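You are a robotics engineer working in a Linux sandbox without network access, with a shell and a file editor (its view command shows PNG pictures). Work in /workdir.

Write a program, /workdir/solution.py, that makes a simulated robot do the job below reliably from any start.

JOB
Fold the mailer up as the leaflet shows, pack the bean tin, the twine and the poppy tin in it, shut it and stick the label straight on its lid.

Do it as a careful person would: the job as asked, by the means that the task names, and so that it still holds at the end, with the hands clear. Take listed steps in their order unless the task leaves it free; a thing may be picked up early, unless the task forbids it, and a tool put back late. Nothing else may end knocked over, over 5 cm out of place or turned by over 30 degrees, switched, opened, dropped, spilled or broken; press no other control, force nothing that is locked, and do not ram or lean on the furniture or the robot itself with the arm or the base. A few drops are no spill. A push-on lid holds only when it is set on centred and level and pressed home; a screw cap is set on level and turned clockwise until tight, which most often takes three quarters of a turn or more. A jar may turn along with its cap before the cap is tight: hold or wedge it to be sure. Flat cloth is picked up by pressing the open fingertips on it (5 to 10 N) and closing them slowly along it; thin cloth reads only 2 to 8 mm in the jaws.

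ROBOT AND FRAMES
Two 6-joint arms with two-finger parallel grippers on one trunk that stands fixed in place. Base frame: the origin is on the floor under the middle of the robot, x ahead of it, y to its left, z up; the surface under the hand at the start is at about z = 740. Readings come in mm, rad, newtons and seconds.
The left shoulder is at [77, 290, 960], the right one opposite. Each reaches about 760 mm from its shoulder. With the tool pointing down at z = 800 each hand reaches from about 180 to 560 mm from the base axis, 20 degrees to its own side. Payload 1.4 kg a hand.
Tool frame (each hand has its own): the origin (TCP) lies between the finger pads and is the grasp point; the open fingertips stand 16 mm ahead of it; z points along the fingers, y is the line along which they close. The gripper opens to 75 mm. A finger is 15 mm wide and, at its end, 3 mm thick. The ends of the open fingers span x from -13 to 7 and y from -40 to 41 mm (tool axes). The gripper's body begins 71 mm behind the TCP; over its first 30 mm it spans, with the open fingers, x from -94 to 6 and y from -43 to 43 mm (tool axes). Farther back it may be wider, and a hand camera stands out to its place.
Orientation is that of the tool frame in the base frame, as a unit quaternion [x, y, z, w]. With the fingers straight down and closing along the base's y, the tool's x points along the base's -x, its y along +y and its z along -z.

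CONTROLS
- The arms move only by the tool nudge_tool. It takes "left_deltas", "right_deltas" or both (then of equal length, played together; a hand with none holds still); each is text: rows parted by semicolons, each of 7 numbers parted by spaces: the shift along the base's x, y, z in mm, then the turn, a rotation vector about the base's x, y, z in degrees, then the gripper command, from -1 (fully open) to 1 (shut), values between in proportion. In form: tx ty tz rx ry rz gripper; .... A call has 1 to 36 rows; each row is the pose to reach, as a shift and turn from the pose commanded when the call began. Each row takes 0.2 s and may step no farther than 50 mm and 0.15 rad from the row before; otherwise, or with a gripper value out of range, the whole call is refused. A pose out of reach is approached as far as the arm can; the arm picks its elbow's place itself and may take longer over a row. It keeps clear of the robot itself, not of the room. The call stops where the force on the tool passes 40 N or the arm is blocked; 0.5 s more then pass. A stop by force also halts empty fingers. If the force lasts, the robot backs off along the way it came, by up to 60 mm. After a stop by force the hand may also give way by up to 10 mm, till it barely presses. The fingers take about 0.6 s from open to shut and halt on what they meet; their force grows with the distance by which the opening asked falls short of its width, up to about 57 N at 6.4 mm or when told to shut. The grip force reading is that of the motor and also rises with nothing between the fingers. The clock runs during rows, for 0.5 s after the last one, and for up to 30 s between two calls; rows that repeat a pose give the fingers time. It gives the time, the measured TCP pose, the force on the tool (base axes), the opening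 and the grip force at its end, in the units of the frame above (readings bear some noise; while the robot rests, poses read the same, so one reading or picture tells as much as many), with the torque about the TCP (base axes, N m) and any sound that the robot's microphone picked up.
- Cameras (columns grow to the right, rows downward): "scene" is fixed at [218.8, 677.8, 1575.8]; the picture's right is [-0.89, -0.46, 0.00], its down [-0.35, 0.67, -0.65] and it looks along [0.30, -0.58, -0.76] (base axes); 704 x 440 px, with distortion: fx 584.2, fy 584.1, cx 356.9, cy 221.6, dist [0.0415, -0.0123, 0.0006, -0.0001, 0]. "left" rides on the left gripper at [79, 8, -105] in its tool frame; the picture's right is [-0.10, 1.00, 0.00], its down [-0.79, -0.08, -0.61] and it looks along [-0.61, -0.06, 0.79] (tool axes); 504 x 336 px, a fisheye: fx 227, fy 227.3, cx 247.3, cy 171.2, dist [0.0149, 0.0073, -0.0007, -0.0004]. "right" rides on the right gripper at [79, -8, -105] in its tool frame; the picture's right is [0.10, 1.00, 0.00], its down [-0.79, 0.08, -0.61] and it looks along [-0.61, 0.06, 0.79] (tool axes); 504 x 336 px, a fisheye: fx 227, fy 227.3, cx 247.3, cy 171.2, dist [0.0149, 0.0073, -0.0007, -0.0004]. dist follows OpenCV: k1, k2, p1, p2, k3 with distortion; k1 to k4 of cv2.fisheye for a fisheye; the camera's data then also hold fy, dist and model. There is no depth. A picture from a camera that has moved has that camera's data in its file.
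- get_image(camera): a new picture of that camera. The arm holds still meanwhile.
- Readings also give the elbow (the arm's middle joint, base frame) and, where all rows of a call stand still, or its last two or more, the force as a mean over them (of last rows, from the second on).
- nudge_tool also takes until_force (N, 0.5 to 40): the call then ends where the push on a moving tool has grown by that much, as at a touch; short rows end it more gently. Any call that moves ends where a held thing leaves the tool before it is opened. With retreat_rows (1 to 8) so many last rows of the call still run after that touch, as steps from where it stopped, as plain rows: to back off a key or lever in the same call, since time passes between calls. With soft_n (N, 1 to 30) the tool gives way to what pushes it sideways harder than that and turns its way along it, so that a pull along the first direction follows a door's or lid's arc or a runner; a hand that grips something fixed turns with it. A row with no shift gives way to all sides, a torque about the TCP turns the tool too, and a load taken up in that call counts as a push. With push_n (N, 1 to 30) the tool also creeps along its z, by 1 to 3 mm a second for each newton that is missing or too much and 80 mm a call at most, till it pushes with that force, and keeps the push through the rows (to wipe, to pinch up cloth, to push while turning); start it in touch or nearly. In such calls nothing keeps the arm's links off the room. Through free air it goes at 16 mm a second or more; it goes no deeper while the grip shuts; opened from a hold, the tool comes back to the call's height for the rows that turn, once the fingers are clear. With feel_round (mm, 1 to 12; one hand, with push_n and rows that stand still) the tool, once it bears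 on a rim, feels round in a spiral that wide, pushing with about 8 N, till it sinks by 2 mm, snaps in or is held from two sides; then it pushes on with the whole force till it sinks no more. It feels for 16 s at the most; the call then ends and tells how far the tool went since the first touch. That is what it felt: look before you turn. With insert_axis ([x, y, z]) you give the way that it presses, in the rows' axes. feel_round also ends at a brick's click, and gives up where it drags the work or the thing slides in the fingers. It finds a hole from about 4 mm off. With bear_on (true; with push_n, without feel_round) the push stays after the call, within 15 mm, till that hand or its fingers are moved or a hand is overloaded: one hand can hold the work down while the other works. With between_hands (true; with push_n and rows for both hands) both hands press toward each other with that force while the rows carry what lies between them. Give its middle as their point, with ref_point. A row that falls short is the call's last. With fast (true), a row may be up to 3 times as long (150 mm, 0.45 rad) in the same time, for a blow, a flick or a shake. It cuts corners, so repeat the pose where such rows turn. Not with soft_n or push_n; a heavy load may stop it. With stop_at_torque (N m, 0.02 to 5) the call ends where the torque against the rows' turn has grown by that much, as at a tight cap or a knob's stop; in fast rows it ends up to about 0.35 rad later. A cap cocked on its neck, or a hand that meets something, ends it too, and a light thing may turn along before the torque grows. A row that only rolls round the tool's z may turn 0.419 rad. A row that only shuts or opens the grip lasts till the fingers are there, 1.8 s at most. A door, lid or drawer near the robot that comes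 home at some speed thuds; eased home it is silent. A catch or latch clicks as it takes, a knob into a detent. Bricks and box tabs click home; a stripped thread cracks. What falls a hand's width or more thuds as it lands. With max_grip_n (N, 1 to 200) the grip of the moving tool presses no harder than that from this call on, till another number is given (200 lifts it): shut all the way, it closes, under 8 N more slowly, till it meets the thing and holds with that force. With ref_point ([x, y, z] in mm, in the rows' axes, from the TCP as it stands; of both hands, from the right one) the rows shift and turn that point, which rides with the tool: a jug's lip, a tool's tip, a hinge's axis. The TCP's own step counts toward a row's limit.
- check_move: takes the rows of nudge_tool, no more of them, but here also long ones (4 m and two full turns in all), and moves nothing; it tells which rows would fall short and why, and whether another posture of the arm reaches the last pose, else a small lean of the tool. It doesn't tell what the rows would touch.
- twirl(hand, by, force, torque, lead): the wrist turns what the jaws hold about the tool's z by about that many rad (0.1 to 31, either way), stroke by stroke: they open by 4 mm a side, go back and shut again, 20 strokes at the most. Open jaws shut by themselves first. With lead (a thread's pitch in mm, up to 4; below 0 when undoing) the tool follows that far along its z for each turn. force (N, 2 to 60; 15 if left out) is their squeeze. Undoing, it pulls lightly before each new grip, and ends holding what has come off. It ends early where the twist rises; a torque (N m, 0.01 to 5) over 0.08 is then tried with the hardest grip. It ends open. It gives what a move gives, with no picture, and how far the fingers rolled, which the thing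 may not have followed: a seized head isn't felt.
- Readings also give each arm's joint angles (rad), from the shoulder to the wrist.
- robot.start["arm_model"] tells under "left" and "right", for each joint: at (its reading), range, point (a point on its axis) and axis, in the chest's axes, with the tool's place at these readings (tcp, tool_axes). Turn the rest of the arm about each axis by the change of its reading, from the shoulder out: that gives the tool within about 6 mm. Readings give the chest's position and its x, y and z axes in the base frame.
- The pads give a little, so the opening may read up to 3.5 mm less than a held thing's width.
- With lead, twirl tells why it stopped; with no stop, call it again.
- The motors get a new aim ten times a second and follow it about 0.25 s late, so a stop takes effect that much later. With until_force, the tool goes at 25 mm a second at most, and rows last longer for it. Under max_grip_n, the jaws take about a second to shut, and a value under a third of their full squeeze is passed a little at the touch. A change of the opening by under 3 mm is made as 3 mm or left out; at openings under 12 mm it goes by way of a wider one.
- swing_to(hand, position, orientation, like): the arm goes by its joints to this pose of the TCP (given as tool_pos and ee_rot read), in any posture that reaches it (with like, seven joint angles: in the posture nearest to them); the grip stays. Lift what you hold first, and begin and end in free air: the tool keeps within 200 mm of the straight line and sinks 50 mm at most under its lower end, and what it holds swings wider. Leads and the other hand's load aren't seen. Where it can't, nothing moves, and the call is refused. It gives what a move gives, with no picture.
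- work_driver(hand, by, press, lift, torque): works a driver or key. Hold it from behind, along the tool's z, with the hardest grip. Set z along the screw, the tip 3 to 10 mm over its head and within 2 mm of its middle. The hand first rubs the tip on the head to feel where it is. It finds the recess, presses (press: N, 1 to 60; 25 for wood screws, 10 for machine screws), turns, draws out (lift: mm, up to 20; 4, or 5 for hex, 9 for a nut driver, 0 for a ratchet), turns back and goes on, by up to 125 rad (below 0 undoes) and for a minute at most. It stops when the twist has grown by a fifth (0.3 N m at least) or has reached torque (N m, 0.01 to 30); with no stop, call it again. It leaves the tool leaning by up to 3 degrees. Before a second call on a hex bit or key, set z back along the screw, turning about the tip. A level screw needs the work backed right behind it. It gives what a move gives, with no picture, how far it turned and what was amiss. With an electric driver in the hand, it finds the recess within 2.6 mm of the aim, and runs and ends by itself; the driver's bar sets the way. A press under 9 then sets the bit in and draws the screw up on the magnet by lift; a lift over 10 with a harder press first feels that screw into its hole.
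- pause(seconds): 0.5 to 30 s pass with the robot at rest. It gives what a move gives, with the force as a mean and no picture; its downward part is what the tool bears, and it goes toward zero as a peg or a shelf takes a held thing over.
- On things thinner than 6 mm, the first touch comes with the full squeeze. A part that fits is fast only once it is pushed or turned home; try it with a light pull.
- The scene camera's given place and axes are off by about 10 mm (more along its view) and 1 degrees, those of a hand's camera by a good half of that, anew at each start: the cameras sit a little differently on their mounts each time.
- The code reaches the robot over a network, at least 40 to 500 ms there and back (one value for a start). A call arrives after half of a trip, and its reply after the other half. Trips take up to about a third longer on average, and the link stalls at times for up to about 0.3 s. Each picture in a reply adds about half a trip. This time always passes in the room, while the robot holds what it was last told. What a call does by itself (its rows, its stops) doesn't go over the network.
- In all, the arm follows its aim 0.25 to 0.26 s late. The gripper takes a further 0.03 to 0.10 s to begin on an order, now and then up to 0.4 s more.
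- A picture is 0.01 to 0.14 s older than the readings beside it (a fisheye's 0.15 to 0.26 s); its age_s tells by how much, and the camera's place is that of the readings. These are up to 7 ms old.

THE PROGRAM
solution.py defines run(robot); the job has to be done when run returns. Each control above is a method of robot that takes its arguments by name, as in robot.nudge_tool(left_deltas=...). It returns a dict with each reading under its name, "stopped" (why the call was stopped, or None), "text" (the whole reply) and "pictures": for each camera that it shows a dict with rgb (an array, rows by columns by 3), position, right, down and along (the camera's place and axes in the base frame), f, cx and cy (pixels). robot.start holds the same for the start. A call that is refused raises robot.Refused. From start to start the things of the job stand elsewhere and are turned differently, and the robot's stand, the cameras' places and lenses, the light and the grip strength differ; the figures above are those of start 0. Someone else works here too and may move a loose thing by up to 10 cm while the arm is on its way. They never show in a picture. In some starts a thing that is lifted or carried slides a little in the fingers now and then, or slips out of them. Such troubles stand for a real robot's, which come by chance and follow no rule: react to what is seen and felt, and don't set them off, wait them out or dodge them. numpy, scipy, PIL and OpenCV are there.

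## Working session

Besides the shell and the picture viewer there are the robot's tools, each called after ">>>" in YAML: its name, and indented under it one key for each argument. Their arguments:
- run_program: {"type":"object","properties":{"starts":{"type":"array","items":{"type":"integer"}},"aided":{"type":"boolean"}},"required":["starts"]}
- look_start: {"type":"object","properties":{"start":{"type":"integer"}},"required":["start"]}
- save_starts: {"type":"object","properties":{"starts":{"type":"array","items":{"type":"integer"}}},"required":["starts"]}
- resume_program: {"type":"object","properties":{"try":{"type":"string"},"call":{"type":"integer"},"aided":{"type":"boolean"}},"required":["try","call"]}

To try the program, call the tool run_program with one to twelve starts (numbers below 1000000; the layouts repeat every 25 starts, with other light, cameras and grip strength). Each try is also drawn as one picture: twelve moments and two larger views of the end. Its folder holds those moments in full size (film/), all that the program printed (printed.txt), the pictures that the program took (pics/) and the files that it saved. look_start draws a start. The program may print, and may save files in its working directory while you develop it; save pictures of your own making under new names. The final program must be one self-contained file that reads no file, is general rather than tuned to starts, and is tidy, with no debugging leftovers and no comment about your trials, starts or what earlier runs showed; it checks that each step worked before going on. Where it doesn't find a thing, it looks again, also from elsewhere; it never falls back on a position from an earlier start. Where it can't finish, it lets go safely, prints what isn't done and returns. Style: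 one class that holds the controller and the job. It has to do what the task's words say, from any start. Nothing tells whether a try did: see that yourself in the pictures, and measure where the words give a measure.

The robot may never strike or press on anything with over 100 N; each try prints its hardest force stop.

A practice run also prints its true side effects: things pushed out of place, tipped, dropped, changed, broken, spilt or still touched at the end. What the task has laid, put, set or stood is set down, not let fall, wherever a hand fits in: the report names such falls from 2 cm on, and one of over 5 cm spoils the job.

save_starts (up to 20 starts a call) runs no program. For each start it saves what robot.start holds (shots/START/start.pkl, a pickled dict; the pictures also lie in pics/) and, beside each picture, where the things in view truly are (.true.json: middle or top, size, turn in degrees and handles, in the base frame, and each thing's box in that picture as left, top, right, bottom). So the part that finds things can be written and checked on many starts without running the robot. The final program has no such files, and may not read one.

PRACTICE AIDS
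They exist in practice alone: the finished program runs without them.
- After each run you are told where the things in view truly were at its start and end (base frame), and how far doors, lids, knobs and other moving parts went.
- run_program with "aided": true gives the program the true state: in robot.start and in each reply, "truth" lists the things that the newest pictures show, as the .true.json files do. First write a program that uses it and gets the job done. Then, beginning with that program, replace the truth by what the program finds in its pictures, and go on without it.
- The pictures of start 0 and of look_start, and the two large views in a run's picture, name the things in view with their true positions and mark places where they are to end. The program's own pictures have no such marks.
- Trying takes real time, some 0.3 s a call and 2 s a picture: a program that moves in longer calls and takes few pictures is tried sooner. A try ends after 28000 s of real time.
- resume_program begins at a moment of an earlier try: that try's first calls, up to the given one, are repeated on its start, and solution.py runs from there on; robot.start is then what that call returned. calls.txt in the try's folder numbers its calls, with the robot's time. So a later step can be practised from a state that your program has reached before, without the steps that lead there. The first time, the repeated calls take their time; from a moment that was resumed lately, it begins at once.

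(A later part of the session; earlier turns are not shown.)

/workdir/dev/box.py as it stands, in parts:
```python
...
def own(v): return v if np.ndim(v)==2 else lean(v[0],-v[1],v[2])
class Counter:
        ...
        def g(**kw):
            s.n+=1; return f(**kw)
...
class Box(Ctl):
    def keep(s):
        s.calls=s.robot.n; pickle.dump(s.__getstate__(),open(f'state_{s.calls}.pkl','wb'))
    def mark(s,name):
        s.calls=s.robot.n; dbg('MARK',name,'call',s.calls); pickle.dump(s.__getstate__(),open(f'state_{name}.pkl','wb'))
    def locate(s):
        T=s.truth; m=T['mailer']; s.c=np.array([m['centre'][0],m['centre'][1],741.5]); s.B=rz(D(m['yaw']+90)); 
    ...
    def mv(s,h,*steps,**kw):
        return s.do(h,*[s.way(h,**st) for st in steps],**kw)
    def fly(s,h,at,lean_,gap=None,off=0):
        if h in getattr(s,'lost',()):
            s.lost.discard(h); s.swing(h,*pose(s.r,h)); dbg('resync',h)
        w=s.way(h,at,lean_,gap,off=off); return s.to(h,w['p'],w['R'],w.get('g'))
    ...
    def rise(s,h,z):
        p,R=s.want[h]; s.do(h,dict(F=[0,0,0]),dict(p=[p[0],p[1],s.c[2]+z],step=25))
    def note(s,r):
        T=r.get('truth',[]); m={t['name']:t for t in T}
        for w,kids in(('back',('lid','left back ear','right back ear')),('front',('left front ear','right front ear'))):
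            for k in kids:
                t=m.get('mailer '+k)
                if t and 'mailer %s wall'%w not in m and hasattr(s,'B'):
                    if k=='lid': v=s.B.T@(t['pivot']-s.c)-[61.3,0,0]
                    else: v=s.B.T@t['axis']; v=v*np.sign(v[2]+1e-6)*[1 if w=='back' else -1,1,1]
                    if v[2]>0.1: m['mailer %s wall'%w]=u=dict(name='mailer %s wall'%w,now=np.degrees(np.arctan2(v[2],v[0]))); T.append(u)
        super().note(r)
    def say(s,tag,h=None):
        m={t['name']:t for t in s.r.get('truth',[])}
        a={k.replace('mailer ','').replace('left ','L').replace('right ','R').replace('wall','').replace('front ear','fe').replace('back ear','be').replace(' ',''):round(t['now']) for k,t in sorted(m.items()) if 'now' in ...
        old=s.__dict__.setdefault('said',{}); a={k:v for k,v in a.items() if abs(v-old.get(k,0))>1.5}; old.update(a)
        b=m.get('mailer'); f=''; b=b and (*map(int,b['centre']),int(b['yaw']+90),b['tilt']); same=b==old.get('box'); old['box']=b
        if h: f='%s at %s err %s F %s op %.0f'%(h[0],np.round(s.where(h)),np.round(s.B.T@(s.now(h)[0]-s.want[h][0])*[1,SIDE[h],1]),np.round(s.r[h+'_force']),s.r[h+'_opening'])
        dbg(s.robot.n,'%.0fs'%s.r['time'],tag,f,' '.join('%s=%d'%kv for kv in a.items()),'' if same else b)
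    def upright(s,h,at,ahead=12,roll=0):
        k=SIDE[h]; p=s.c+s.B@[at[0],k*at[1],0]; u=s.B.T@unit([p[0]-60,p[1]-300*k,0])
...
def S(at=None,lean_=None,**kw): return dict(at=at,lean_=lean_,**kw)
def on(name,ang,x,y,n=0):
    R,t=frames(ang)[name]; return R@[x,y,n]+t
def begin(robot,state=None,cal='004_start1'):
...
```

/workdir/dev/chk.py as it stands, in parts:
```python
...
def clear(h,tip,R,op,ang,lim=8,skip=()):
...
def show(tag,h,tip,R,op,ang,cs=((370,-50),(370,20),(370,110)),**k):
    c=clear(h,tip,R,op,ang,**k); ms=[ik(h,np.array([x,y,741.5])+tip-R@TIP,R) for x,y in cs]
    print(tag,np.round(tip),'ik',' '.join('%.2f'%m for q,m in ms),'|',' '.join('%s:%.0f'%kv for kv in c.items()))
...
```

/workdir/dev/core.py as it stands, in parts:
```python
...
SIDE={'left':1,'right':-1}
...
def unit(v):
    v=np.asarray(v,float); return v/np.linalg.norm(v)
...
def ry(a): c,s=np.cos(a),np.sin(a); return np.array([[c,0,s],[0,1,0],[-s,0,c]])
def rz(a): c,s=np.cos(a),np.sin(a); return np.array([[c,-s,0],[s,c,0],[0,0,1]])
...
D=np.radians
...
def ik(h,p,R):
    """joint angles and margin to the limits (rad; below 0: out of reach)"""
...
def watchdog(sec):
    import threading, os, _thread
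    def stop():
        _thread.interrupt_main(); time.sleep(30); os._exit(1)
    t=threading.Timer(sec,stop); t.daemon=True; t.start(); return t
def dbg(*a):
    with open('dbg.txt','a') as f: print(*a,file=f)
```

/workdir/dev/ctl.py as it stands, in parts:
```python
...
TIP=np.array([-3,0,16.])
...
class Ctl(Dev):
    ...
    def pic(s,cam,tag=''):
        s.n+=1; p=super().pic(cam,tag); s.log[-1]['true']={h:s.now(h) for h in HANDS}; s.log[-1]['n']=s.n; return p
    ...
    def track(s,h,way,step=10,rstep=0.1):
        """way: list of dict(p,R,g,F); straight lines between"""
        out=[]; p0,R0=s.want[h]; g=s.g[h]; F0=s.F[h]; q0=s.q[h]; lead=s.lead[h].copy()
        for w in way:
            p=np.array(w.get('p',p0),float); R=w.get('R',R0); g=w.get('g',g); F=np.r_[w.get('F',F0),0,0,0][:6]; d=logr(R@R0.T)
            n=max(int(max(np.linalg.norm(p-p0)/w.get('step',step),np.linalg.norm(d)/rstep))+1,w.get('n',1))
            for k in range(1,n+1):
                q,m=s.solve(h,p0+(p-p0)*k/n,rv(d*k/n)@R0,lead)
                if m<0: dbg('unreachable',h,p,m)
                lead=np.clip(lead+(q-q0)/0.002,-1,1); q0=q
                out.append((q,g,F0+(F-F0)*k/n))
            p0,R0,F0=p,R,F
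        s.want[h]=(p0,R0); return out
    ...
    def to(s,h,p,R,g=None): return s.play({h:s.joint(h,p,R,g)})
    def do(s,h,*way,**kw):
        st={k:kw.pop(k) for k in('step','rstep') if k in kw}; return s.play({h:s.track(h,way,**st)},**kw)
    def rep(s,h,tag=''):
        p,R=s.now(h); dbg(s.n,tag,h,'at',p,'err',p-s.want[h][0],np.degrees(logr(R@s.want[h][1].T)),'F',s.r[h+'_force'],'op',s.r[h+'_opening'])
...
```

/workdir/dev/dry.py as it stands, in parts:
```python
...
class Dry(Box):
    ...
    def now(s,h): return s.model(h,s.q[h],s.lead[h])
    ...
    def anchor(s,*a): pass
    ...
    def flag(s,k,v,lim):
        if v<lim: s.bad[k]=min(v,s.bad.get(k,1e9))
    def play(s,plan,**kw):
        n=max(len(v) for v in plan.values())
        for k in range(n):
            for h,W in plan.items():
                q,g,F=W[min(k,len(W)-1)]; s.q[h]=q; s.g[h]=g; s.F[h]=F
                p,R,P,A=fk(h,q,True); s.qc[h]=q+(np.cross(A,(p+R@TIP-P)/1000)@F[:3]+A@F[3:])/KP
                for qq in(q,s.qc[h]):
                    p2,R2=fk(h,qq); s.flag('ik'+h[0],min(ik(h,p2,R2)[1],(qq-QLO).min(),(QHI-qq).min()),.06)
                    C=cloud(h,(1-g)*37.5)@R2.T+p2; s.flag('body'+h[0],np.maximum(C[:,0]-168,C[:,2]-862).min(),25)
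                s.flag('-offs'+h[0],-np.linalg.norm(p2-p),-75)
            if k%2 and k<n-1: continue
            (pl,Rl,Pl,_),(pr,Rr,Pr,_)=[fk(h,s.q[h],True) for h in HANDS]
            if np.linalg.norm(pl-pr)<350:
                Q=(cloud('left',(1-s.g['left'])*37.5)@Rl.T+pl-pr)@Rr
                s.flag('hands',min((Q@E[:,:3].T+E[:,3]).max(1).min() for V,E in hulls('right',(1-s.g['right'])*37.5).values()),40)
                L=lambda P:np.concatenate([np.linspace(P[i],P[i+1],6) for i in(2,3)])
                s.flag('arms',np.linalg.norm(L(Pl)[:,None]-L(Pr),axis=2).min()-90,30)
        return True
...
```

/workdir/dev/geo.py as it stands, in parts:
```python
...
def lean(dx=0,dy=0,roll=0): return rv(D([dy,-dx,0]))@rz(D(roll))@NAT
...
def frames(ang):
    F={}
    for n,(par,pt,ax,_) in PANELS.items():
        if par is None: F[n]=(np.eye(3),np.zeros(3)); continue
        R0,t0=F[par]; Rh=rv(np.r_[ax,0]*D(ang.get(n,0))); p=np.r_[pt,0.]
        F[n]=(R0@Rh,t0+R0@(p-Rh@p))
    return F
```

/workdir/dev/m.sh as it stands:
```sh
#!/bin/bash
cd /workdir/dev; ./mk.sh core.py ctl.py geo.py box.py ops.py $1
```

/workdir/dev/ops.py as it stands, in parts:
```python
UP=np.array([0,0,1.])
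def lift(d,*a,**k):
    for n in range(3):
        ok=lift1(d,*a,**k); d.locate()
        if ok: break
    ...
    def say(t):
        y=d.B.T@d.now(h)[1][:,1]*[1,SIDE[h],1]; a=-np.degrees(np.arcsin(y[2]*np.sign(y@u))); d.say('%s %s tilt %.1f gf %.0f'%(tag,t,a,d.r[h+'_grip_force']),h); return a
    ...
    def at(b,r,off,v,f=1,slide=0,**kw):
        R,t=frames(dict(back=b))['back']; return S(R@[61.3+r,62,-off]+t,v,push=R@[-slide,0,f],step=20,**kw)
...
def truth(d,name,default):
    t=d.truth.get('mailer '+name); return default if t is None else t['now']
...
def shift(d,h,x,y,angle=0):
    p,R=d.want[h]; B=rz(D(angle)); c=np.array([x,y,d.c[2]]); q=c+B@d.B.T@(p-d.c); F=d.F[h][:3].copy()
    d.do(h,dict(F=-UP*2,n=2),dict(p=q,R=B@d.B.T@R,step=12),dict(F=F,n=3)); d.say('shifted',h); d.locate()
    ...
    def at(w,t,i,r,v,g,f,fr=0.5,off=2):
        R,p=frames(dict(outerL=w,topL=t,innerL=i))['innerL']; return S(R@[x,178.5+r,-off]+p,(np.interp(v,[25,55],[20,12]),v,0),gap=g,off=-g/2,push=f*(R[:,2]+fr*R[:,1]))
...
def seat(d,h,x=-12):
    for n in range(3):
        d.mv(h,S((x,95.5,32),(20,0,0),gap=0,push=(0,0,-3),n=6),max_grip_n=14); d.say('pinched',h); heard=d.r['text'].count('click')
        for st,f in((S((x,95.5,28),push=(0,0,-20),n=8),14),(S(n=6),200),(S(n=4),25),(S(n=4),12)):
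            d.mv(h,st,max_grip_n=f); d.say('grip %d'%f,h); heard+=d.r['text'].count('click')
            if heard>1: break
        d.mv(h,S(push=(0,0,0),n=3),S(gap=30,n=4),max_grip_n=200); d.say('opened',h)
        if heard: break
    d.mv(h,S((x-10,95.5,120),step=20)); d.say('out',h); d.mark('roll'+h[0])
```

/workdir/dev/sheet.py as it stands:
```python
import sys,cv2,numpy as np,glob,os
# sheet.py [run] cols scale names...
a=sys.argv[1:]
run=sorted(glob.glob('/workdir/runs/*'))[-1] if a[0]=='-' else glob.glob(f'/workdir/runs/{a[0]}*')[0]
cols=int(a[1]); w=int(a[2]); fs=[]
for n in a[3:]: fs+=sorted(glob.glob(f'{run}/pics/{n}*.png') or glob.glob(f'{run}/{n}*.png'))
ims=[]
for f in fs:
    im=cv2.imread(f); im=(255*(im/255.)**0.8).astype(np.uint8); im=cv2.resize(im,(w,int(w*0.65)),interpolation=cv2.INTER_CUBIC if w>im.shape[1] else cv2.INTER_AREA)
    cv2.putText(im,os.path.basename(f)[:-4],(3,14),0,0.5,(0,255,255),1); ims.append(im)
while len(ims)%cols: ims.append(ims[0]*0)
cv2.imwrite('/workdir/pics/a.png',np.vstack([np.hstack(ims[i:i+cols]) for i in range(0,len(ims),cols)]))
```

View /workdir/pics/a.png

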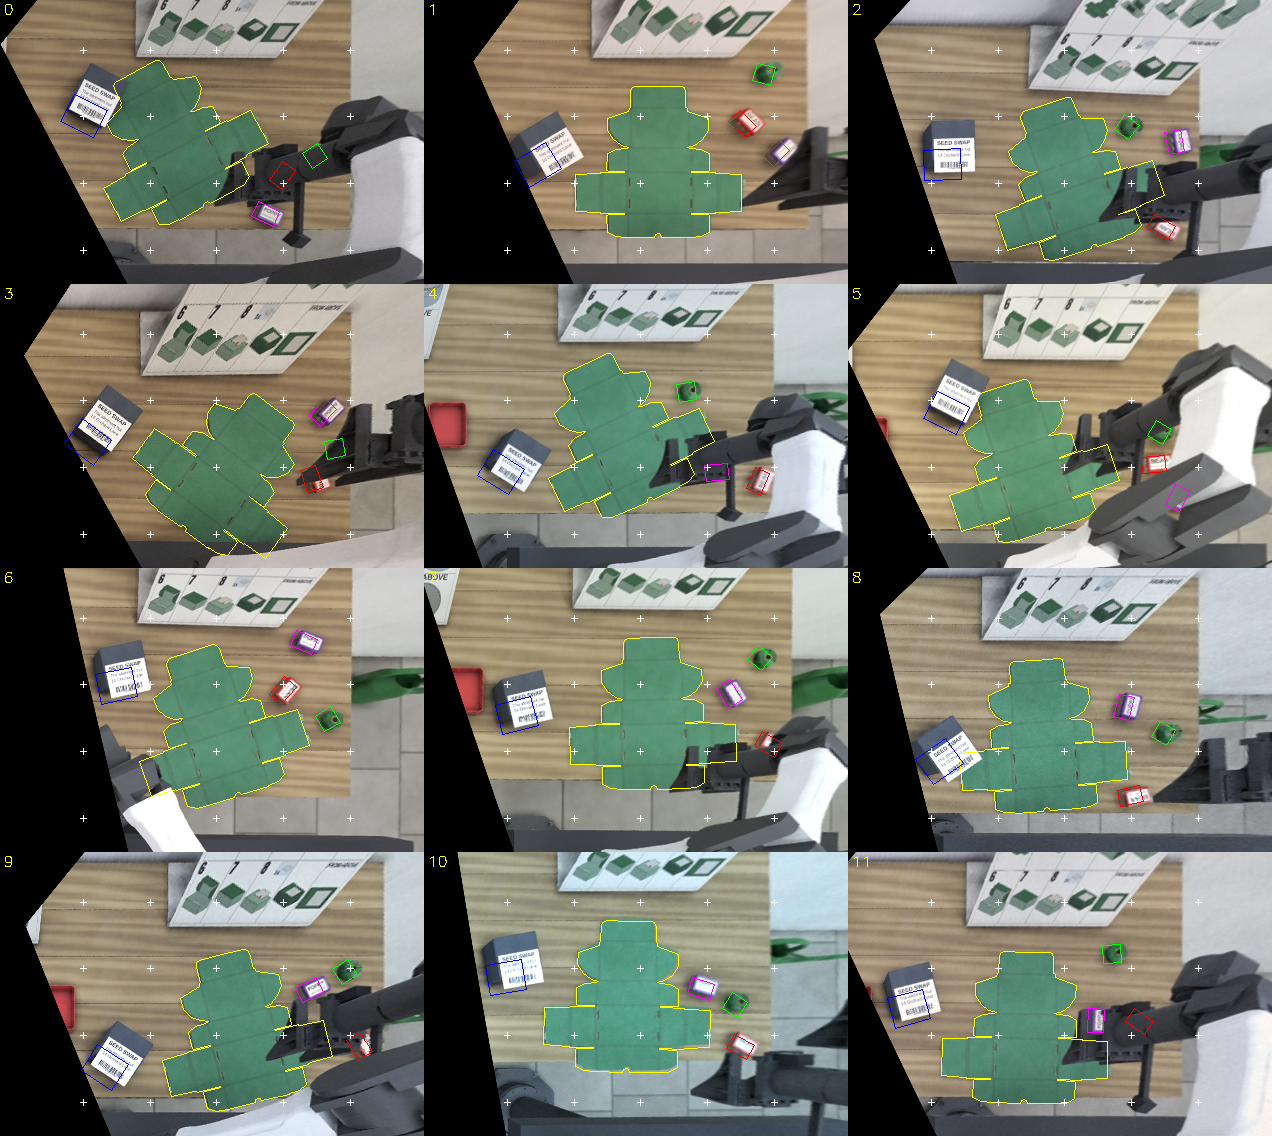

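```bash
cd /workdir/dev; python - <<'E'
s=open('ops.py').read()
s=s.replace("""d.say('pinched',h); heard=d.r['text'].count('click')""","d.say('pinched',h)").replace("""    for n in range(3):
        d.mv(h,S((x,95.5,32)""","""    d.clicks=0
    for n in range(4):
        d.mv(h,S((x,95.5,32)""").replace("; heard+=d.r['text'].count('click')","").replace("if heard>1: break","if d.clicks>1: break").replace("if heard: break","if d.clicks: break")
s+='''def let_go(d,h,gap=35,z=125):
    d.mv(h,S(push=(0,0,0),n=2),S(gap=gap,n=3),max_grip_n=200); d.rise(h,z)
def pitched(yaw,pitch): return rz(yaw)@lean(pitch,0,0)
def G(gap): return 1-2*gap/75
def margin(h,p,R): return ik(h,np.array(p)-R@TIP,R)[1]
def fetch(d,h,name,goal):
    c=np.array(d.truth[name]['centre'],float); p=np.r_[c[:2],d.truth[name]['foot_top_z'][1]]; yaw=np.arctan2(p[1]-300*SIDE[h],p[0]-60)
    for t in range(10,70,5):
        R=rz(yaw)@lean(t,0,-SIDE[h]*90)
        if margin(h,p-[0,0,10],R)>0.12: break
    d.to(h,p+UP*60,R,G(30)); d.do(h,dict(p=p+UP*12),dict(p=p,step=4),dict(F=-UP*6,n=2)); d.rep(h,'fetch %d'%t)
    d.do(h,dict(p=np.r_[goal,p[2]],step=12),dict(F=[0,0,0],n=2),dict(p=np.r_[goal,p[2]+60])); d.pic('right'); dbg(d.truth[name])
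def pick(d,h,name,pitch):
    t=d.truth[name]; p=np.r_[t['centre'][:2],744.]
    yaws=D(t['yaw']+np.array([0,180])) if name!='twine' else D(np.arange(-90,91,15))
    R=max((pitched(y,pitch) for y in yaws),key=lambda R:min(margin(h,p,R),margin(h,p+UP*80,R))); dbg('margin',margin(h,p,R))
    d.to(h,p+UP*70,R,-1); d.do(h,dict(p=p+UP*15),dict(p=p,step=4),dict(g=1,n=6),max_grip_n=15); d.rep(h,'pick')
    d.do(h,dict(p=p+UP*130,step=20)); d.rep(h,'lifted')
def place(d,h,at,R,gap):
    d.locate(); d.fly(h,(at[0]-35,at[1],135),R); d.mv(h,S((at[0]-15,at[1],at[2]+45),step=15),S((at[0]-4,at[1],at[2]+12),step=6),S(at,step=3),S(push=(0,0,-2),n=3)); d.say('set',h)
    d.mv(h,S(gap=gap,n=4),S(push=(0,0,0)),S(np.array(at)-R[:,2]*40,step=8),S(np.array(at)-R[:,2]*140,step=20),max_grip_n=200); d.say('left',h)
def pack(d,h='right'):
    for name,y in(('bean tin',-42),('poppy tin',42)):
        pick(d,h,name,18); place(d,h,(29,y,13),ry(D(-25))@pitched(D(-90),18),56)
    pick(d,h,'twine',12); place(d,h,(-25,0,5),pitched(0,12),64); d.mark('packed')
'''
open('ops.py','w').write(s)
s=open('box.py').read()
s=s.replace("        super().note(r)\n","        s.clicks=getattr(s,'clicks',0)+r.get('text','').count('click'); super().note(r)\n")
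open('box.py','w').write(s)
E
cat > e12.py <<'E'
def run(robot):
    watchdog(1200)
    d=begin(robot,'045/rolll'); d.fly('left',(-30,330,220),(10,20,0)); d.locate(); shift(d,'right',385,-50); let_go(d,'right')
    fetch(d,'right','twine',(600,-380)); pack(d); d.fly('right',(0,60,170),(20,10,0)); d.pic('right'); dbg([(k,t['centre'],t['yaw'],t['tilt']) for k,t in d.truth.items() if k in('mailer','twine','bean tin','poppy tin')]); d.mark('end')
E
./m.sh e12.py; python - <<'E'
from plan import *
exec(open('ops.py').read().split('def let_go')[1].split('\n',2)[2].split('def fetch')[0])
ang=dict(front=90,back=90,outerL=90,outerR=90,topL=90,topR=90,innerL=90,innerR=90,fearL=90,fearR=90,bearL=90,bearR=90)
R=ry(D(-25))@pitched(D(-90),18)
for y in(-42,42):
    for z in(13,58): show('tin','left',np.array([29-(z-13)/3,y,z]),R,56,ang,cs=((385,50),(385,0),(385,-50)),lim=15)
show('tw','left',np.array([-25,0,5]),pitched(0,12),64,ang,cs=((385,50),(385,0),(385,-50)),lim=15)
print(own((0,0,-90)),pitched(D(-90),0))
E
```

```text
tin [ 29. -42.  13.] ik 1.07 1.26 1.07 | f+/base:14 f+/back:2 f+/lid:10 f+/outerR:14 f+/topR:10 f+/innerR:9 f-/table:-1 f-/base:-2 f-/front:5 f-/fearR:-2 f-/outerR:0 f-/topR:-4 f-/innerR:-4 body/front:12 body/outerR:15 body/topR:14 body/innerR:14 cam/fearL:12 cam/outerL:6 cam/topL:4 cam/innerL:4
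tin [ 14. -42.  58.] ik 1.05 1.25 1.10 | f+/back:14
tin [29. 42. 13.] ik 0.81 0.96 1.13 | f+/base:14 f+/back:2 f+/lid:10 f+/wingL:13 f-/table:-1 f-/base:-2 f-/front:5 f-/fearL:12 f-/outerL:15 f-/topL:9 f-/innerL:9 body/front:12 body/fearL:12 body/outerL:15 body/topL:9 body/innerL:9
tin [14. 42. 58.] ik 0.79 0.94 1.11 | f+/back:14
tw [-25   0   5] ik 1.05 0.95 0.82 | f+/table:5 f+/base:2 f+/front:10 f+/lid:11 f-/table:5 f-/base:2 f-/front:10 f-/lid:11 body/front:11 body/lid:12
[[-0.  1.  0.]
 [ 1.  0.  0.]
 [ 0.  0. -1.]] [[-0.  1.  0.]
 [ 1.  0.  0.]
 [ 0.  0. -1.]]
```

```bash
cd /workdir/dev; python - <<'E'
from plan import *
exec(open('ops.py').read().split('def let_go')[1].split('\n',2)[2].split('def fetch')[0])
ang=dict(front=90,back=90,outerL=90,outerR=90,topL=90,topR=90,innerL=90,innerR=90,fearL=90,fearR=90,bearL=90,bearR=90)
for tilt in(18,22):
  for pitch in(10,15):
    R=ry(D(-tilt))@pitched(D(-90),pitch); print(tilt,pitch)
    for y in(-24,40):
        show('tin','left',np.array([28,y,14]),R,54,ang,cs=((385,50),),lim=10,skip=('base',))
E
```

```text
18 10
tin [ 28 -24  14] ik 1.21 | f+/back:3 f+/lid:6 f-/table:5 f-/fearR:5 f-/outerR:6 f-/topR:1 f-/innerR:2
tin [28 40 14] ik 1.03 | f+/back:3 f+/lid:6 f-/table:5
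18 15
tin [ 28 -24  14] ik 1.17 | f+/back:2 f+/lid:6 f-/table:5 f-/topR:9 f-/innerR:9
tin [28 40 14] ik 0.97 | f+/back:2 f+/lid:6 f-/table:5
22 10
tin [ 28 -24  14] ik 1.18 | f+/back:3 f+/lid:10 f-/table:3 f-/fearR:2 f-/outerR:3 f-/topR:-1 f-/innerR:-1
tin [28 40 14] ik 0.96 | f+/back:3 f+/lid:10 f-/table:3
22 15
tin [ 28 -24  14] ik 1.10 | f+/back:3 f+/lid:9 f-/table:3 f-/fearR:9 f-/topR:6 f-/innerR:6
tin [28 40 14] ik 0.90 | f+/back:3 f+/lid:9 f-/table:3
```

```bash
cd /workdir/dev; python - <<'E'
s=open('ops.py').read()
s=s.replace("def pick(d,h,name,pitch):","def pick(d,h,name,pitch,back=0):").replace("dbg('margin',margin(h,p,R))","dbg('margin',margin(h,p,R)); p+=unit(R[:,0]*[1,1,0])*back")
s=s.replace("""    for name,y in(('bean tin',-42),('poppy tin',42)):
        pick(d,h,name,18); place(d,h,(29,y,13),ry(D(-25))@pitched(D(-90),18),56)""","""    for name,y,back in(('bean tin',-41,16),('poppy tin',41,0)):
        pick(d,h,name,16,back); place(d,h,(27,y+back,14),ry(D(-20))@pitched(D(-90),16),55)""")
open('ops.py','w').write(s)
E
./m.sh e12.py
```

```text
(no output)
```

>>> resume_program:
  try: "045_start1"
  call: 223
  aided: true

```text
start 1: the program ran to its end; ended at 648 s after 29 calls; force stops 0; side effects: sp bean on the floor; sp poppy on the floor; picture: runs/046_start1/film.png
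truly, at the start (base frame, mm): mailer middle [372.0, -52.0, 741.0], turned -90.0 degrees; bean tin middle [578.0, -306.0, 748.0], turned -135.0 degrees; mailer inside top [376.0, -52.0, 743.0], turned -90.0 degrees; twine middle [727.0, -370.0, 749.0], turned 165.0 degrees; poppy tin middle [491.0, -406.0, 748.0], turned 135.0 degrees; label middle [456.0, 309.0, 815.0], turned -59.0 degrees; mailer left front ear middle [276.0, 71.0, 741.0], turned to -0.0 degrees (shut 90.0, open 0.0); mailer front wall middle [275.0, -52.0, 741.0], turned to 0.0 degrees (shut 90.0, open 0.0); mailer left outer wall middle [373.0, 83.0, 741.0], turned to 0.0 degrees (shut 90.0, open 0.0); mailer left wall top middle [373.0, 123.0, 741.0], turned to 0.0 degrees (shut 90.0, open 0.0); mailer left inner wall middle [373.0, 162.0, 741.0], turned to 0.0 degrees (shut 90.0, open 0.0); mailer left back ear middle [469.0, 70.0, 741.0], turned to 0.0 degrees (shut 90.0, open 0.0); mailer right front ear middle [275.0, -175.0, 741.0], turned to -0.0 degrees (shut 90.0, open 0.0); mailer back wall middle [470.0, -53.0, 741.0], turned to -0.0 degrees (shut 90.0, open 0.0); mailer right outer wall middle [372.0, -187.0, 741.0], turned to 0.0 degrees (shut 90.0, open 0.0); mailer right wall top middle [372.0, -227.0, 741.0], turned to 0.0 degrees (shut 90.0, open 0.0)
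truly, at the end (base frame, mm): mailer middle [271.0, 174.0, 803.0], turned -129.0 degrees; mailer inside top [272.0, 173.0, 799.0], turned -129.0 degrees; label middle [456.0, 309.0, 815.0], turned -59.0 degrees; mailer front wall middle [298.0, 152.0, 865.0], turned to 89.3 degrees (shut 90.0, open 0.0); mailer left front ear middle [358.0, 226.0, 838.0], turned to 89.6 degrees (shut 90.0, open 0.0); mailer left wall top middle [388.0, 202.0, 804.0], turned to 82.5 degrees (shut 90.0, open 0.0); mailer left inner wall middle [358.0, 221.0, 803.0], turned to 96.9 degrees (shut 90.0, open 0.0); mailer left outer wall middle [361.0, 228.0, 803.0], turned to 89.7 degrees (shut 90.0, open 0.0); mailer right front ear middle [238.0, 78.0, 838.0], turned to 89.6 degrees (shut 90.0, open 0.0); mailer lid middle [375.0, 90.0, 742.0], turned to 0.0 degrees (shut 90.0, open 0.0); mailer right wall top middle [268.0, 54.0, 804.0], turned to 82.0 degrees (shut 90.0, open 0.0); mailer back wall middle [300.0, 151.0, 741.0], turned to 89.3 degrees (shut 90.0, open 0.0); mailer right inner wall middle [243.0, 79.0, 803.0], turned to 97.3 degrees (shut 90.0, open 0.0); mailer right outer wall middle [237.0, 74.0, 803.0], turned to 89.7 degrees (shut 90.0, open 0.0); mailer left lid wing middle [447.0, 179.0, 742.0], turned to 1.2 degrees (shut 90.0, open 0.0); mailer tuck flap middle [447.0, 32.0, 742.0], turned to 1.1 degrees (shut 90.0, open 0.0)
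truly, parts that move: mailer left front ear turns from 90 (shut) to 0 (open) degrees: -0 at the start, -0 to 90.8 on the way, 89.6 at the end; mailer front wall turns from 90 (shut) to 0 (open) degrees: 0 at the start, 0 to 91 on the way, 89.3 at the end; mailer left outer wall turns from 90 (shut) to 0 (open) degrees: 0 at the start, -2.9 to 90.4 on the way, 89.7 at the end; mailer left wall top turns from 90 (shut) to 0 (open) degrees: 0 at the start, -0.2 to 98.3 on the way, 82.5 at the end; mailer left inner wall turns from 90 (shut) to 0 (open) degrees: 0 at the start, 0 to 98.8 on the way, 96.9 at the end; mailer left back ear turns from 90 (shut) to 0 (open) degrees: 0 at the start, 0 to 90.1 on the way, 89.6 at the end; mailer right front ear turns from 90 (shut) to 0 (open) degrees: -0 at the start, -0 to 89.6 on the way, 89.6 at the end; mailer back wall turns from 90 (shut) to 0 (open) degrees: -0 at the start, -0 to 90.5 on the way, 89.3 at the end
refused it found no way there; nothing moved
```

```bash
cd /workdir; cat $(ls -d runs/* | tail -1)/dbg.txt | cut -c1-250
```

```text
225 563s shifted r at [-22.  27.  42.] err [-2.  2. -1.] F [-5. -6. 13.] op 9  (388, -54, 741, 0, 0)
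229 fetch 40 right at [ 728.9 -371.2  764.8] err [ 1.9 -1.2  6.8] [-0.2 -0.8 -0. ] F [-3.8, -1.6, 11.8] op 29.4
{'name': 'twine', 'centre': [701.0, -364.0, 749.0], 'size': [54.0, 54.0, 18.0], 'yaw': 165.0, 'tilt': 0, 'foot_top_z': [740.0, 758.0]}
margin 0.38299783908563084
233 pick right at [ 564.6 -314.8  741.3] err [-2.1  2.5 -2.7] [0.2 0.3 0.1] F [-0.6, -0.6, 4.1] op 50.4
234 lifted right at [ 568.  -318.8  864.7] err [ 1.3 -1.5 -9.3] [ 0.1  0.1 -0.3] F [-5.4, 1.2, -1.4] op 47.6
236 598s set r at [ 34. -26.  12.] err [ 7. -1. -2.] F [-2. -2.  3.] op 48 front=91 Rlidwing=1 Rtop=82 tuckflap=0 (363, 91, 803, -33, 90)
237 602s left r at [-17.  12. 144.] err [ 2. -1.  4.] F [6. 4. 0.] op 55 back=180 Linner=97 (296, 81, 803, -39, 90)
margin 1.0431625748024915
239 pick right at [ 488.1 -411.4  741.7] err [-2.9 -5.4 -2.3] [-0.3 -0.  -0.6] F [-2.7, 0.6, 4.4] op 50.8
240 lifted right at [ 496.1 -403.7  876.8] err [5.1 2.3 2.8] [-0.5 -0.8  0.2] F [0.8, 0.2, -4.7] op 47.6
242 623s set r at [32. 48. 13.] err [ 5.  7. -1.] F [-1.  0.  6.] op 48 back=90 (217, 184, 803, -34, 90)
   >> 243 ['heard: thud, thud']
243 627s left r at [-16.  75. 144.] err [ 3. -5.  3.] F [ 2. -0. -4.] op 55 back=125 front=156 lid=-2 Rlidwing=-2 (236, 195, 909, -65, 71)
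margin -0.9614059677800652
unreachable right [ 701. -364.  814.] -4.215062123681931
unreachable right [ 701. -364.  759.] -4.1514418860283975
unreachable right [ 701. -364.  759.] -4.092642633835184
unreachable right [ 701. -364.  759.] -4.039367889505554
unreachable right [ 701. -364.  759.] -3.991216927991512
unreachable right [ 701. -364.  759.] -3.9486413836640746
unreachable right [ 701. -364.  759.] -3.9112827010355136
unreachable right [ 701. -364.  744.] -3.897674059266277
unreachable right [ 701. -364.  744.] -3.884830194626986
unreachable right [ 701. -364.  744.] -3.8730250298226916
unreachable right [ 701. -364.  744.] -3.8620191747078683
unreachable right [ 701. -364.  744.] -3.8620659121261904
unreachable right [ 701. -364.  744.] -3.8620246555008464
unreachable right [ 701. -364.  744.] -3.862061107804652
unreachable right [ 701. -364.  744.] -3.8620289265454586
unreachable right [ 701. -364.  744.] -3.862057353151846
unreachable right [ 701. -364.  744.] -3.8620322517796093
245 pick right at [ 610.6 -362.5  740.3] err [-90.4   1.5  -3.7] [-0.  -1.7 -0.6] F [-6.4, 0.7, 2.3] op 53.4
unreachable right [ 701. -364.  874.] -3.925212050382223
unreachable right [ 701. -364.  874.] -4.010750165529754
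unreachable right [ 701. -364.  874.] -4.118141272334824
unreachable right [ 701. -364.  874.] -4.247205041762331
unreachable right [ 701. -364.  874.] -4.397666257586455
unreachable right [ 701. -364.  874.] -4.569083177672486
unreachable right [ 701. -364.  874.] -4.761077237876978
246 lifted right at [ 589.7 -359.8  849.6] err [-111.3    4.2  -24.4] [ 0.1 -1.4 -0.6] F [-0.4, 0.6, -2.2] op 17.4
unreachable right [224.4 211.8 876.5] -1.521203443002937
   >> 247 ['right hand out of reach, approached as far as the arm can: row 16 (row 16: the arm would meet the other arm; short by 35.0 mm and 0.035 rad)']
unreachable right [239.9 199.2 791.5] -0.05118450005045019
unreachable right [239.9 199.2 791.5] -0.12970694456616796
unreachable right [239.9 199.2 791.5] -0.2520021291869966
unreachable right [239.9 199.2 791.5] -0.3918385207514041
unreachable right [248.5 192.3 758.5] -0.32916904537070535
unreachable right [248.5 192.3 758.5] -0.26854592030034496
unreachable right [248.5 192.3 758.5] -0.21064133743091248
unreachable right [248.5 192.3 758.5] -0.1551737887319814
unreachable right [248.5 192.3 758.5] -0.10755319203910972
unreachable right [248.5 192.3 758.5] -0.07138577647878719
unreachable right [251.6 189.7 746.5] -0.05593167553232206
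unreachable right [251.6 189.7 746.5] -0.040763641874813177
unreachable right [251.6 189.7 746.5] -0.0259015190524849
unreachable right [251.6 189.7 746.5] -0.011357512397585196
   >> 248 ['right hand out of reach, approached as far as the arm can: row 1 (row 1: the arm would meet the other arm; short by 15.0 mm and 0.035 rad)']
248 644s set r at [102. -31. 124.] err [ 0. -0.  0.] F [ 8. 10.  0.] op 0 back=89 front=89 lid=0 (271, 174, 803, -39, 89)
unreachable right [369.7 134.2 865.3] -0.15463825347737156
unreachable right [369.7 134.2 865.3] -0.4528804416901289
unreachable right [369.7 134.2 865.3] -0.7556413698660219
unreachable right [369.7 134.2 865.3] -1.0620989963721263
unreachable right [369.7 134.2 865.3] -1.0620989963721263
unreachable right [245.1 195.  785.6] -0.9791184574472834
unreachable right [245.1 195.  785.6] -0.9003959131015972
unreachable right [245.1 195.  785.6] -0.8260352169712758
unreachable right [245.1 195.  785.6] -0.7560586781679501
unreachable right [245.1 195.  785.6] -0.6905100264005296
unreachable right [245.1 195.  785.6] -0.6294288921588123
unreachable right [245.1 195.  785.6] -0.5728541721572447
unreachable right [245.1 195.  785.6] -0.5208218143837041
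unreachable right [245.1 195.  785.6] -0.4733654865753363
unreachable right [245.1 195.  785.6] -0.43051618471014874
unreachable right [245.1 195.  785.6] -0.39230224239024325
unreachable right [245.1 195.  785.6] -0.35874920116267844
unreachable right [245.1 195.  785.6] -0.3298993996911963
unreachable right [245.1 195.  785.6] -0.3057662828881814
unreachable right [245.1 195.  785.6] -0.2863549977824096
unreachable right [245.1 195.  785.6] -0.27167922542876455
unreachable right [245.1 195.  785.6] -0.2617495380609489
unreachable right [245.1 195.  785.6] -0.2565733627814336
unreachable right [245.1 195.  785.6] -0.25615495565575885
unreachable right [245.1 195.  785.6] -0.26049538641376446
unreachable right [229.  208.1 883.4] -0.4593903866613448
unreachable right [229.  208.1 883.4] -0.6869286873683086
unreachable right [229.  208.1 883.4] -0.941173282180115
unreachable right [229.  208.1 883.4] -1.221697883720161
unreachable right [229.  208.1 883.4] -1.5275058208746701
   >> 249 ['right hand out of reach, approached as far as the arm can: row 1 (row 1: the arm would meet the other arm; short by 11.0 mm and 0.052 rad)']
249 645s left r at [102. -32. 125.] err [ 0. -0.  0.] F [5. 7. 0.] op 64  
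MARK packed call 249
resync right
   >> 251 ['right hand out of reach, approached as far as the arm can: row 1 (row 1: the arm would meet the other arm; short by 45.0 mm and 0.087 rad)']
[('mailer', [271.0, 174.0, 803.0], -129.0, 89), ('bean tin', [302.0, -10.0, 8.0], 120.0, 0), ('twine', [701.0, -364.0, 749.0], 165.0, 0), ('poppy tin', [441.0, -330.0, 8.0], -167.0, 0)]
MARK end call 252
```

```bash
cd /workdir/dev; python - <<'E'
s=open('ops.py').read()
s=s.replace("d.to(h,p+UP*60,R,G(30))","d.to(h,p+UP*60,R,1)")
s=s.replace("    d.to(h,p+UP*70,R,-1);","    d.to(h,p+UP*150,R,-1);")
s=s.replace("d.locate(); d.fly(h,(at[0]-35,at[1],135),R);","d.locate(); d.fly(h,(-50,250,160),R); d.fly(h,(at[0]-35,at[1],135),R);")
s=s.replace("max_grip_n=200); d.say('left',h)","max_grip_n=200); d.say('left',h); d.fly(h,(-50,250,160),R)")
s=s.replace("d.pic('right'); dbg(d.truth[name])","d.pic('right'); dbg(d.truth[name]['centre'])")
open('ops.py','w').write(s)
s=open('ctl.py').read()
s=s.replace("if m<0: dbg('unreachable',h,p,m)","if m<0: s.cant(h,p,m)")
s=s.replace("    def keep(s):","""    def cant(s,h,p,m):
        dbg('unreachable',h,p,m)
        if m<-0.15 and hasattr(s,'robot'): raise RuntimeError('unreachable')
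    def keep(s):""",1)
open('ctl.py','w').write(s)
s=open('box.py').read()
s=s.replace("dbg(s.robot.n,'%.0fs'%s.r['time'],tag,f,' '.join('%s=%d'%kv for kv in a.items()),'' if same else b)","dbg(s.robot.n,'%.0fs'%s.r['time'],tag,f,' '.join('%s=%d'%kv for kv in a.items()),'' if same else b)\n        if b and b[4]>40: raise RuntimeError('tipped')")
open('box.py','w').write(s)
E
sed -i "s/let_go(d,'right')/let_go(d,'right'); d.fly('right',(-50,250,160),(10,0,-60))/" e12.py; ./m.sh e12.py
```

```text
(no output)
```

>>> resume_program:
  try: "045_start1"
  call: 223
  aided: true

```text
start 1: the program crashed; ended at 645 s after 25 calls; force stops 0; side effects: none; picture: runs/047_start1/film.png
truly, at the start (base frame, mm): mailer middle [372.0, -52.0, 741.0], turned -90.0 degrees; bean tin middle [578.0, -306.0, 748.0], turned -135.0 degrees; mailer inside top [376.0, -52.0, 743.0], turned -90.0 degrees; twine middle [727.0, -370.0, 749.0], turned 165.0 degrees; poppy tin middle [491.0, -406.0, 748.0], turned 135.0 degrees; label middle [456.0, 309.0, 815.0], turned -59.0 degrees; mailer left front ear middle [276.0, 71.0, 741.0], turned to -0.0 degrees (shut 90.0, open 0.0); mailer front wall middle [275.0, -52.0, 741.0], turned to 0.0 degrees (shut 90.0, open 0.0); mailer left outer wall middle [373.0, 83.0, 741.0], turned to 0.0 degrees (shut 90.0, open 0.0); mailer left wall top middle [373.0, 123.0, 741.0], turned to 0.0 degrees (shut 90.0, open 0.0); mailer left inner wall middle [373.0, 162.0, 741.0], turned to 0.0 degrees (shut 90.0, open 0.0); mailer left back ear middle [469.0, 70.0, 741.0], turned to 0.0 degrees (shut 90.0, open 0.0); mailer right front ear middle [275.0, -175.0, 741.0], turned to -0.0 degrees (shut 90.0, open 0.0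); mailer back wall middle [470.0, -53.0, 741.0], turned to -0.0 degrees (shut 90.0, open 0.0); mailer right outer wall middle [372.0, -187.0, 741.0], turned to 0.0 degrees (shut 90.0, open 0.0); mailer right wall top middle [372.0, -227.0, 741.0], turned to 0.0 degrees (shut 90.0, open 0.0)
truly, at the end (base frame, mm): mailer middle [389.0, -55.0, 741.0], turned -90.0 degrees; bean tin middle [418.0, -11.0, 751.0], turned -90.0 degrees; twine middle [613.0, -380.0, 749.0], turned 162.0 degrees; poppy tin middle [418.0, -96.0, 751.0], turned -90.0 degrees; label middle [456.0, 309.0, 815.0], turned -59.0 degrees; mailer right lid wing middle [453.0, -170.0, 875.0], turned to -1.4 degrees (shut 90.0, open 0.0); mailer right wall top middle [389.0, -151.0, 815.0], turned to 82.3 degrees (shut 90.0, open 0.0); mailer left lid wing middle [453.0, 59.0, 875.0], turned to -1.0 degrees (shut 90.0, open 0.0); mailer right outer wall middle [389.0, -154.0, 778.0], turned to 89.7 degrees (shut 90.0, open 0.0); mailer right inner wall middle [389.0, -147.0, 779.0], turned to 97.0 degrees (shut 90.0, open 0.0); mailer left wall top middle [389.0, 40.0, 815.0], turned to 81.9 degrees (shut 90.0, open 0.0); mailer left outer wall middle [389.0, 43.0, 778.0], turned to 89.7 degrees (shut 90.0, open 0.0); mailer left front ear middle [355.0, 40.0, 777.0], turned to 89.6 degrees (shut 90.0, open 0.0); label feeder middle [488.0, 328.0, 777.0], turned -59.0 degrees; mailer left inner wall middle [389.0, 36.0, 779.0], turned to 97.5 degrees (shut 90.0, open 0.0); mailer tuck flap middle [452.0, -55.0, 967.0], turned to 1.4 degrees (shut 90.0, open 0.0)
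truly, parts that move: mailer left front ear turns from 90 (shut) to 0 (open) degrees: -0 at the start, -0 to 89.6 on the way, 89.6 at the end; mailer front wall turns from 90 (shut) to 0 (open) degrees: 0 at the start, 0 to 89.3 on the way, 89.3 at the end; mailer left outer wall turns from 90 (shut) to 0 (open) degrees: 0 at the start, 0 to 89.7 on the way, 89.7 at the end; mailer left wall top turns from 90 (shut) to 0 (open) degrees: 0 at the start, 0 to 81.9 on the way, 81.9 at the end; mailer left inner wall turns from 90 (shut) to 0 (open) degrees: 0 at the start, 0 to 97.5 on the way, 97.5 at the end; mailer left back ear turns from 90 (shut) to 0 (open) degrees: 0 at the start, 0 to 0 on the way, 0 at the end; mailer right front ear turns from 90 (shut) to 0 (open) degrees: -0 at the start, -0 to 90 on the way, 89.6 at the end; mailer back wall turns from 90 (shut) to 0 (open) degrees: -0 at the start, -0 to 89.2 on the way, 89.2 at the end
Traceback (most recent call last):
  File "solution.py", line 490, in run
    fetch(d,'right','twine',(600,-380)); pack(d); d.fly('right',(0,60,170),(20,10,0)); d.pic('right'); dbg([(k,t['centre'],t['yaw'],t['tilt']) for k,t in d.truth.items() if k in('mailer','twine','bean tin','poppy tin')]); d.mark('end')
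                                         ~~~~^^^
  File "solution.py", line 486, in pack
    pick(d,h,'twine',12); place(d,h,(-25,0,5),pitched(0,12),64); d.mark('packed')
    ~~~~^^^^^^^^^^^^^^^^
  File "solution.py", line 478, in pick
    d.to(h,p+UP*150,R,-1); d.do(h,dict(p=p+UP*15),dict(p=p,step=4),dict(g=1,n=6),max_grip_n=15); d.rep(h,'pick')
    ~~~~^^^^^^^^^^^^^^^^^
  File "solution.py", line 231, in to
    def to(s,h,p,R,g=None): return s.play({h:s.joint(h,p,R,g)})
                                             ~~~~~~~^^^^^^^^^
  File "solution.py", line 227, in joint
    if m<0: s.cant(h,p,m)
            ~~~~~~^^^^^^^
  File "solution.py", line 156, in cant
    if m<-0.15 and hasattr(s,'robot'): raise RuntimeError('unreachable')
                                       ^^^^^^^^^^^^^^^^^^^^^^^^^^^^^^^^^
RuntimeError: unreachable
```

```bash
cd /workdir; cat $(ls -d runs/* | tail -1)/dbg.txt | cut -c1-250 | head -30; python dev/sheet.py - 2 600 '*'
```

```text
225 563s shifted r at [-21.  29.  42.] err [-1.  4. -1.] F [-4. -7. 13.] op 9  (389, -56, 741, 0, 0)
230 fetch 40 right at [ 722.5 -366.6  754.7] err [-4.5  3.4 -3.3] [-0.6  0.5 -0. ] F [3.9, 0.8, 8.4] op 0.0
[613.0, -380.0, 749.0]
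margin 0.38299783908563084
234 pick right at [ 565.1 -313.5  741.8] err [-1.6  3.9 -2.2] [0.2 0.3 0.4] F [-4.4, -0.1, 3.7] op 51.0
235 lifted right at [ 573.  -321.1  875.6] err [ 6.3 -3.8  1.6] [ 0.2 -1.1 -0.4] F [-13.9, 1.5, -3.7] op 47.8
238 605s set r at [ 26. -24.  12.] err [-1.  1. -2.] F [-8. -5.  5.] op 48 Rtop=82 (389, -55, 741, 0, 0)
239 609s left r at [-17.   9. 147.] err [ 2. -4.  7.] F [ 0.  0. -4.] op 55  
margin 1.0431625748024915
242 pick right at [ 488.1 -409.9  741.7] err [-2.9 -3.9 -2.3] [-0.2  0.1 -0.4] F [-2.0, 1.0, 4.4] op 50.8
243 lifted right at [ 496.  -407.4  875.5] err [ 5.  -1.4  1.5] [-0.5 -0.8  0.1] F [0.7, -1.5, -3.9] op 47.6
246 638s set r at [26. 41. 12.] err [-1.  0. -2.] F [-6. -1.  7.] op 48  
247 642s left r at [-14.  77. 150.] err [ 5. -2.  9.] F [-2.  1. -4.] op 55  
margin -0.10985496660641729
unreachable right [ 613. -380.  894.] -1.7514181308352534
```

View /workdir/pics/a.png

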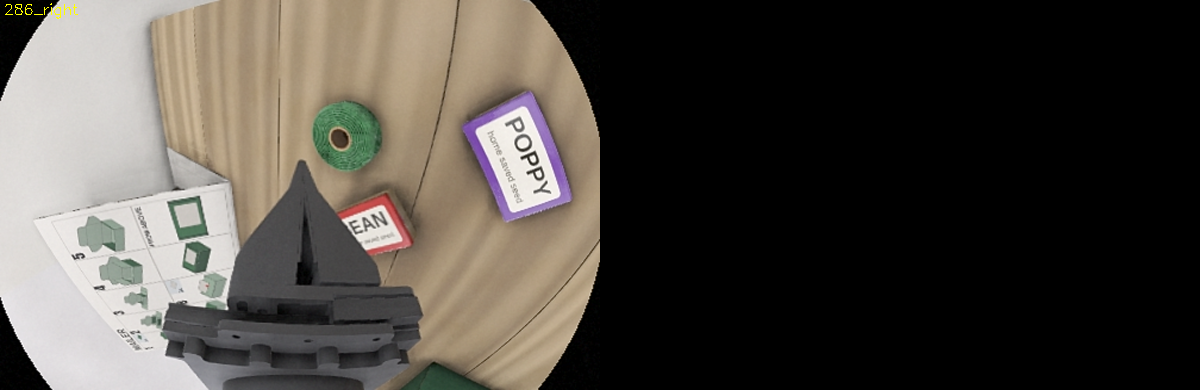

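```bash
cd /workdir/dev; cat >> ops.py <<'E'
TRAY=dict(front=90,back=89,outerL=90,outerR=90,topL=90,topR=90,innerL=90,innerR=90,fearL=90,fearR=90,bearL=90,bearR=90)
def grip_front(d,h,y=50,force=8):
    v=(0,15,-90); d.fly(h,(-90,200,160),v,35); d.fly(h,(-61,y,110),v); d.mv(h,S((-61,y,50),step=12),S(gap=0,n=5),max_grip_n=30); d.say('front gripped',h); d.anchor(h); d.mv(h,S(push=(0,0,-force),n=3))
def wing(d,h,v=(0,72,-90)):
    d.locate(); base=dict(TRAY,back=truth(d,'back wall',89),lid=truth(d,'lid',0)); d.ang=base; d.skip=('wingL',)
    def at(w,r,gap,f=1.5,off=3):
        R,t=frames(dict(base,wingL=w))['wingL']; return S(R@[134.2+56,87.2+r,-off]+t,v,gap=gap,off=-gap/2,push=f*R[:,2])
    d.fly(h,(0,270,150),(0,50,-90),75); d.fly(h,(90,185,130),v,75,off=-37.5); d.mv(h,at(0,48,75,0,25)); d.say('wing',h)
    for a in((0,50,75,1.5,6),(25,50,75,1.5,6),(50,50,75,1.5,5),(75,50,75),(100,48,75),(120,46,70),(140,44,50,1,2)): d.mv(h,at(*a),S(n=1)); d.say(a[0],h)
    p=on('lid',base,190,50,3); d.mv(h,S(p,gap=15,push=(0,0,0),n=4),S(gap=0,n=4),max_grip_n=20); d.say('pinched',h); d.mv(h,S(n=15)); d.say('held',h)
    d.mv(h,S(p-[12,0,0],gap=60,n=4),S(p+[-15,60,0],step=12),S(p+[-15,130,20],step=20),max_grip_n=200); d.fly(h,(0,270,150),(0,50,-90)); d.say('out',h); d.mark('wing'+h[0])
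E
python - <<'E'
s=open('dry.py').read()
s=s.replace("            if k%2 and k<n-1: continue\n","""            if k%2 and k<n-1: continue
            for h in plan:
                if not getattr(s,'ang',None): break
                p,R=s.now(h); M=np.diag([1.,SIDE[h],1]); tip=M@s.B.T@(p-s.c); R=M@s.B.T@R@M
                for kk,v in clear('left',tip,R,(1-s.g[h])*37.5,s.ang,12,getattr(s,'skip',())).items(): s.flag(h[0]+':'+kk,v,12 if kk[0]!='f' else 4)
""")
open('dry.py','w').write(s)
E
python dry.py "d.ang=TRAY;grip_front(d,'left');wing(d,'right')" "[(388,-55),(388,0)]";  python dry.py "d.ang=dict(TRAY,wingL=95);grip_front(d,'right');wing(d,'left')" "[(388,-55),(388,0)]"
```

```text
box 388 -55
   front gripped l:f+/front:-1 l:f-/front:-2
   wing l:f+/front:-1 l:f-/front:-2 ikr:-0.21
   pinched r:f+/lid:-6 r:f+/tuck:-6 r:f-/lid:1 r:f-/tuck:3
   held r:f+/lid:-6 r:f+/tuck:-6 r:f-/lid:1 r:f-/tuck:3
   out ikr:-0.20
box 388 0
   front gripped l:f+/front:-1 l:f-/front:-2
   wing l:f+/front:-1 l:f-/front:-2
   pinched r:f+/lid:-6 r:f+/tuck:-6 r:f-/lid:1 r:f-/tuck:3
   held r:f+/lid:-6 r:f+/tuck:-6 r:f-/lid:1 r:f-/tuck:3
box 388 -55
   front gripped r:f+/front:-1 r:f-/front:-2
   wing r:f+/front:-1 r:f-/front:-2
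   pinched l:f+/lid:-6 l:f+/tuck:-6 l:f-/lid:1 l:f-/tuck:3
   held l:f+/lid:-6 l:f+/tuck:-6 l:f-/lid:1 l:f-/tuck:3
   out hands:35
box 388 0
   front gripped r:f+/front:-1 r:f-/front:-2
   wing r:f+/front:-1 r:f-/front:-2
   pinched l:f+/lid:-6 l:f+/tuck:-6 l:f-/lid:1 l:f-/tuck:3
   held l:f+/lid:-6 l:f+/tuck:-6 l:f-/lid:1 l:f-/tuck:3
   out hands:35
```

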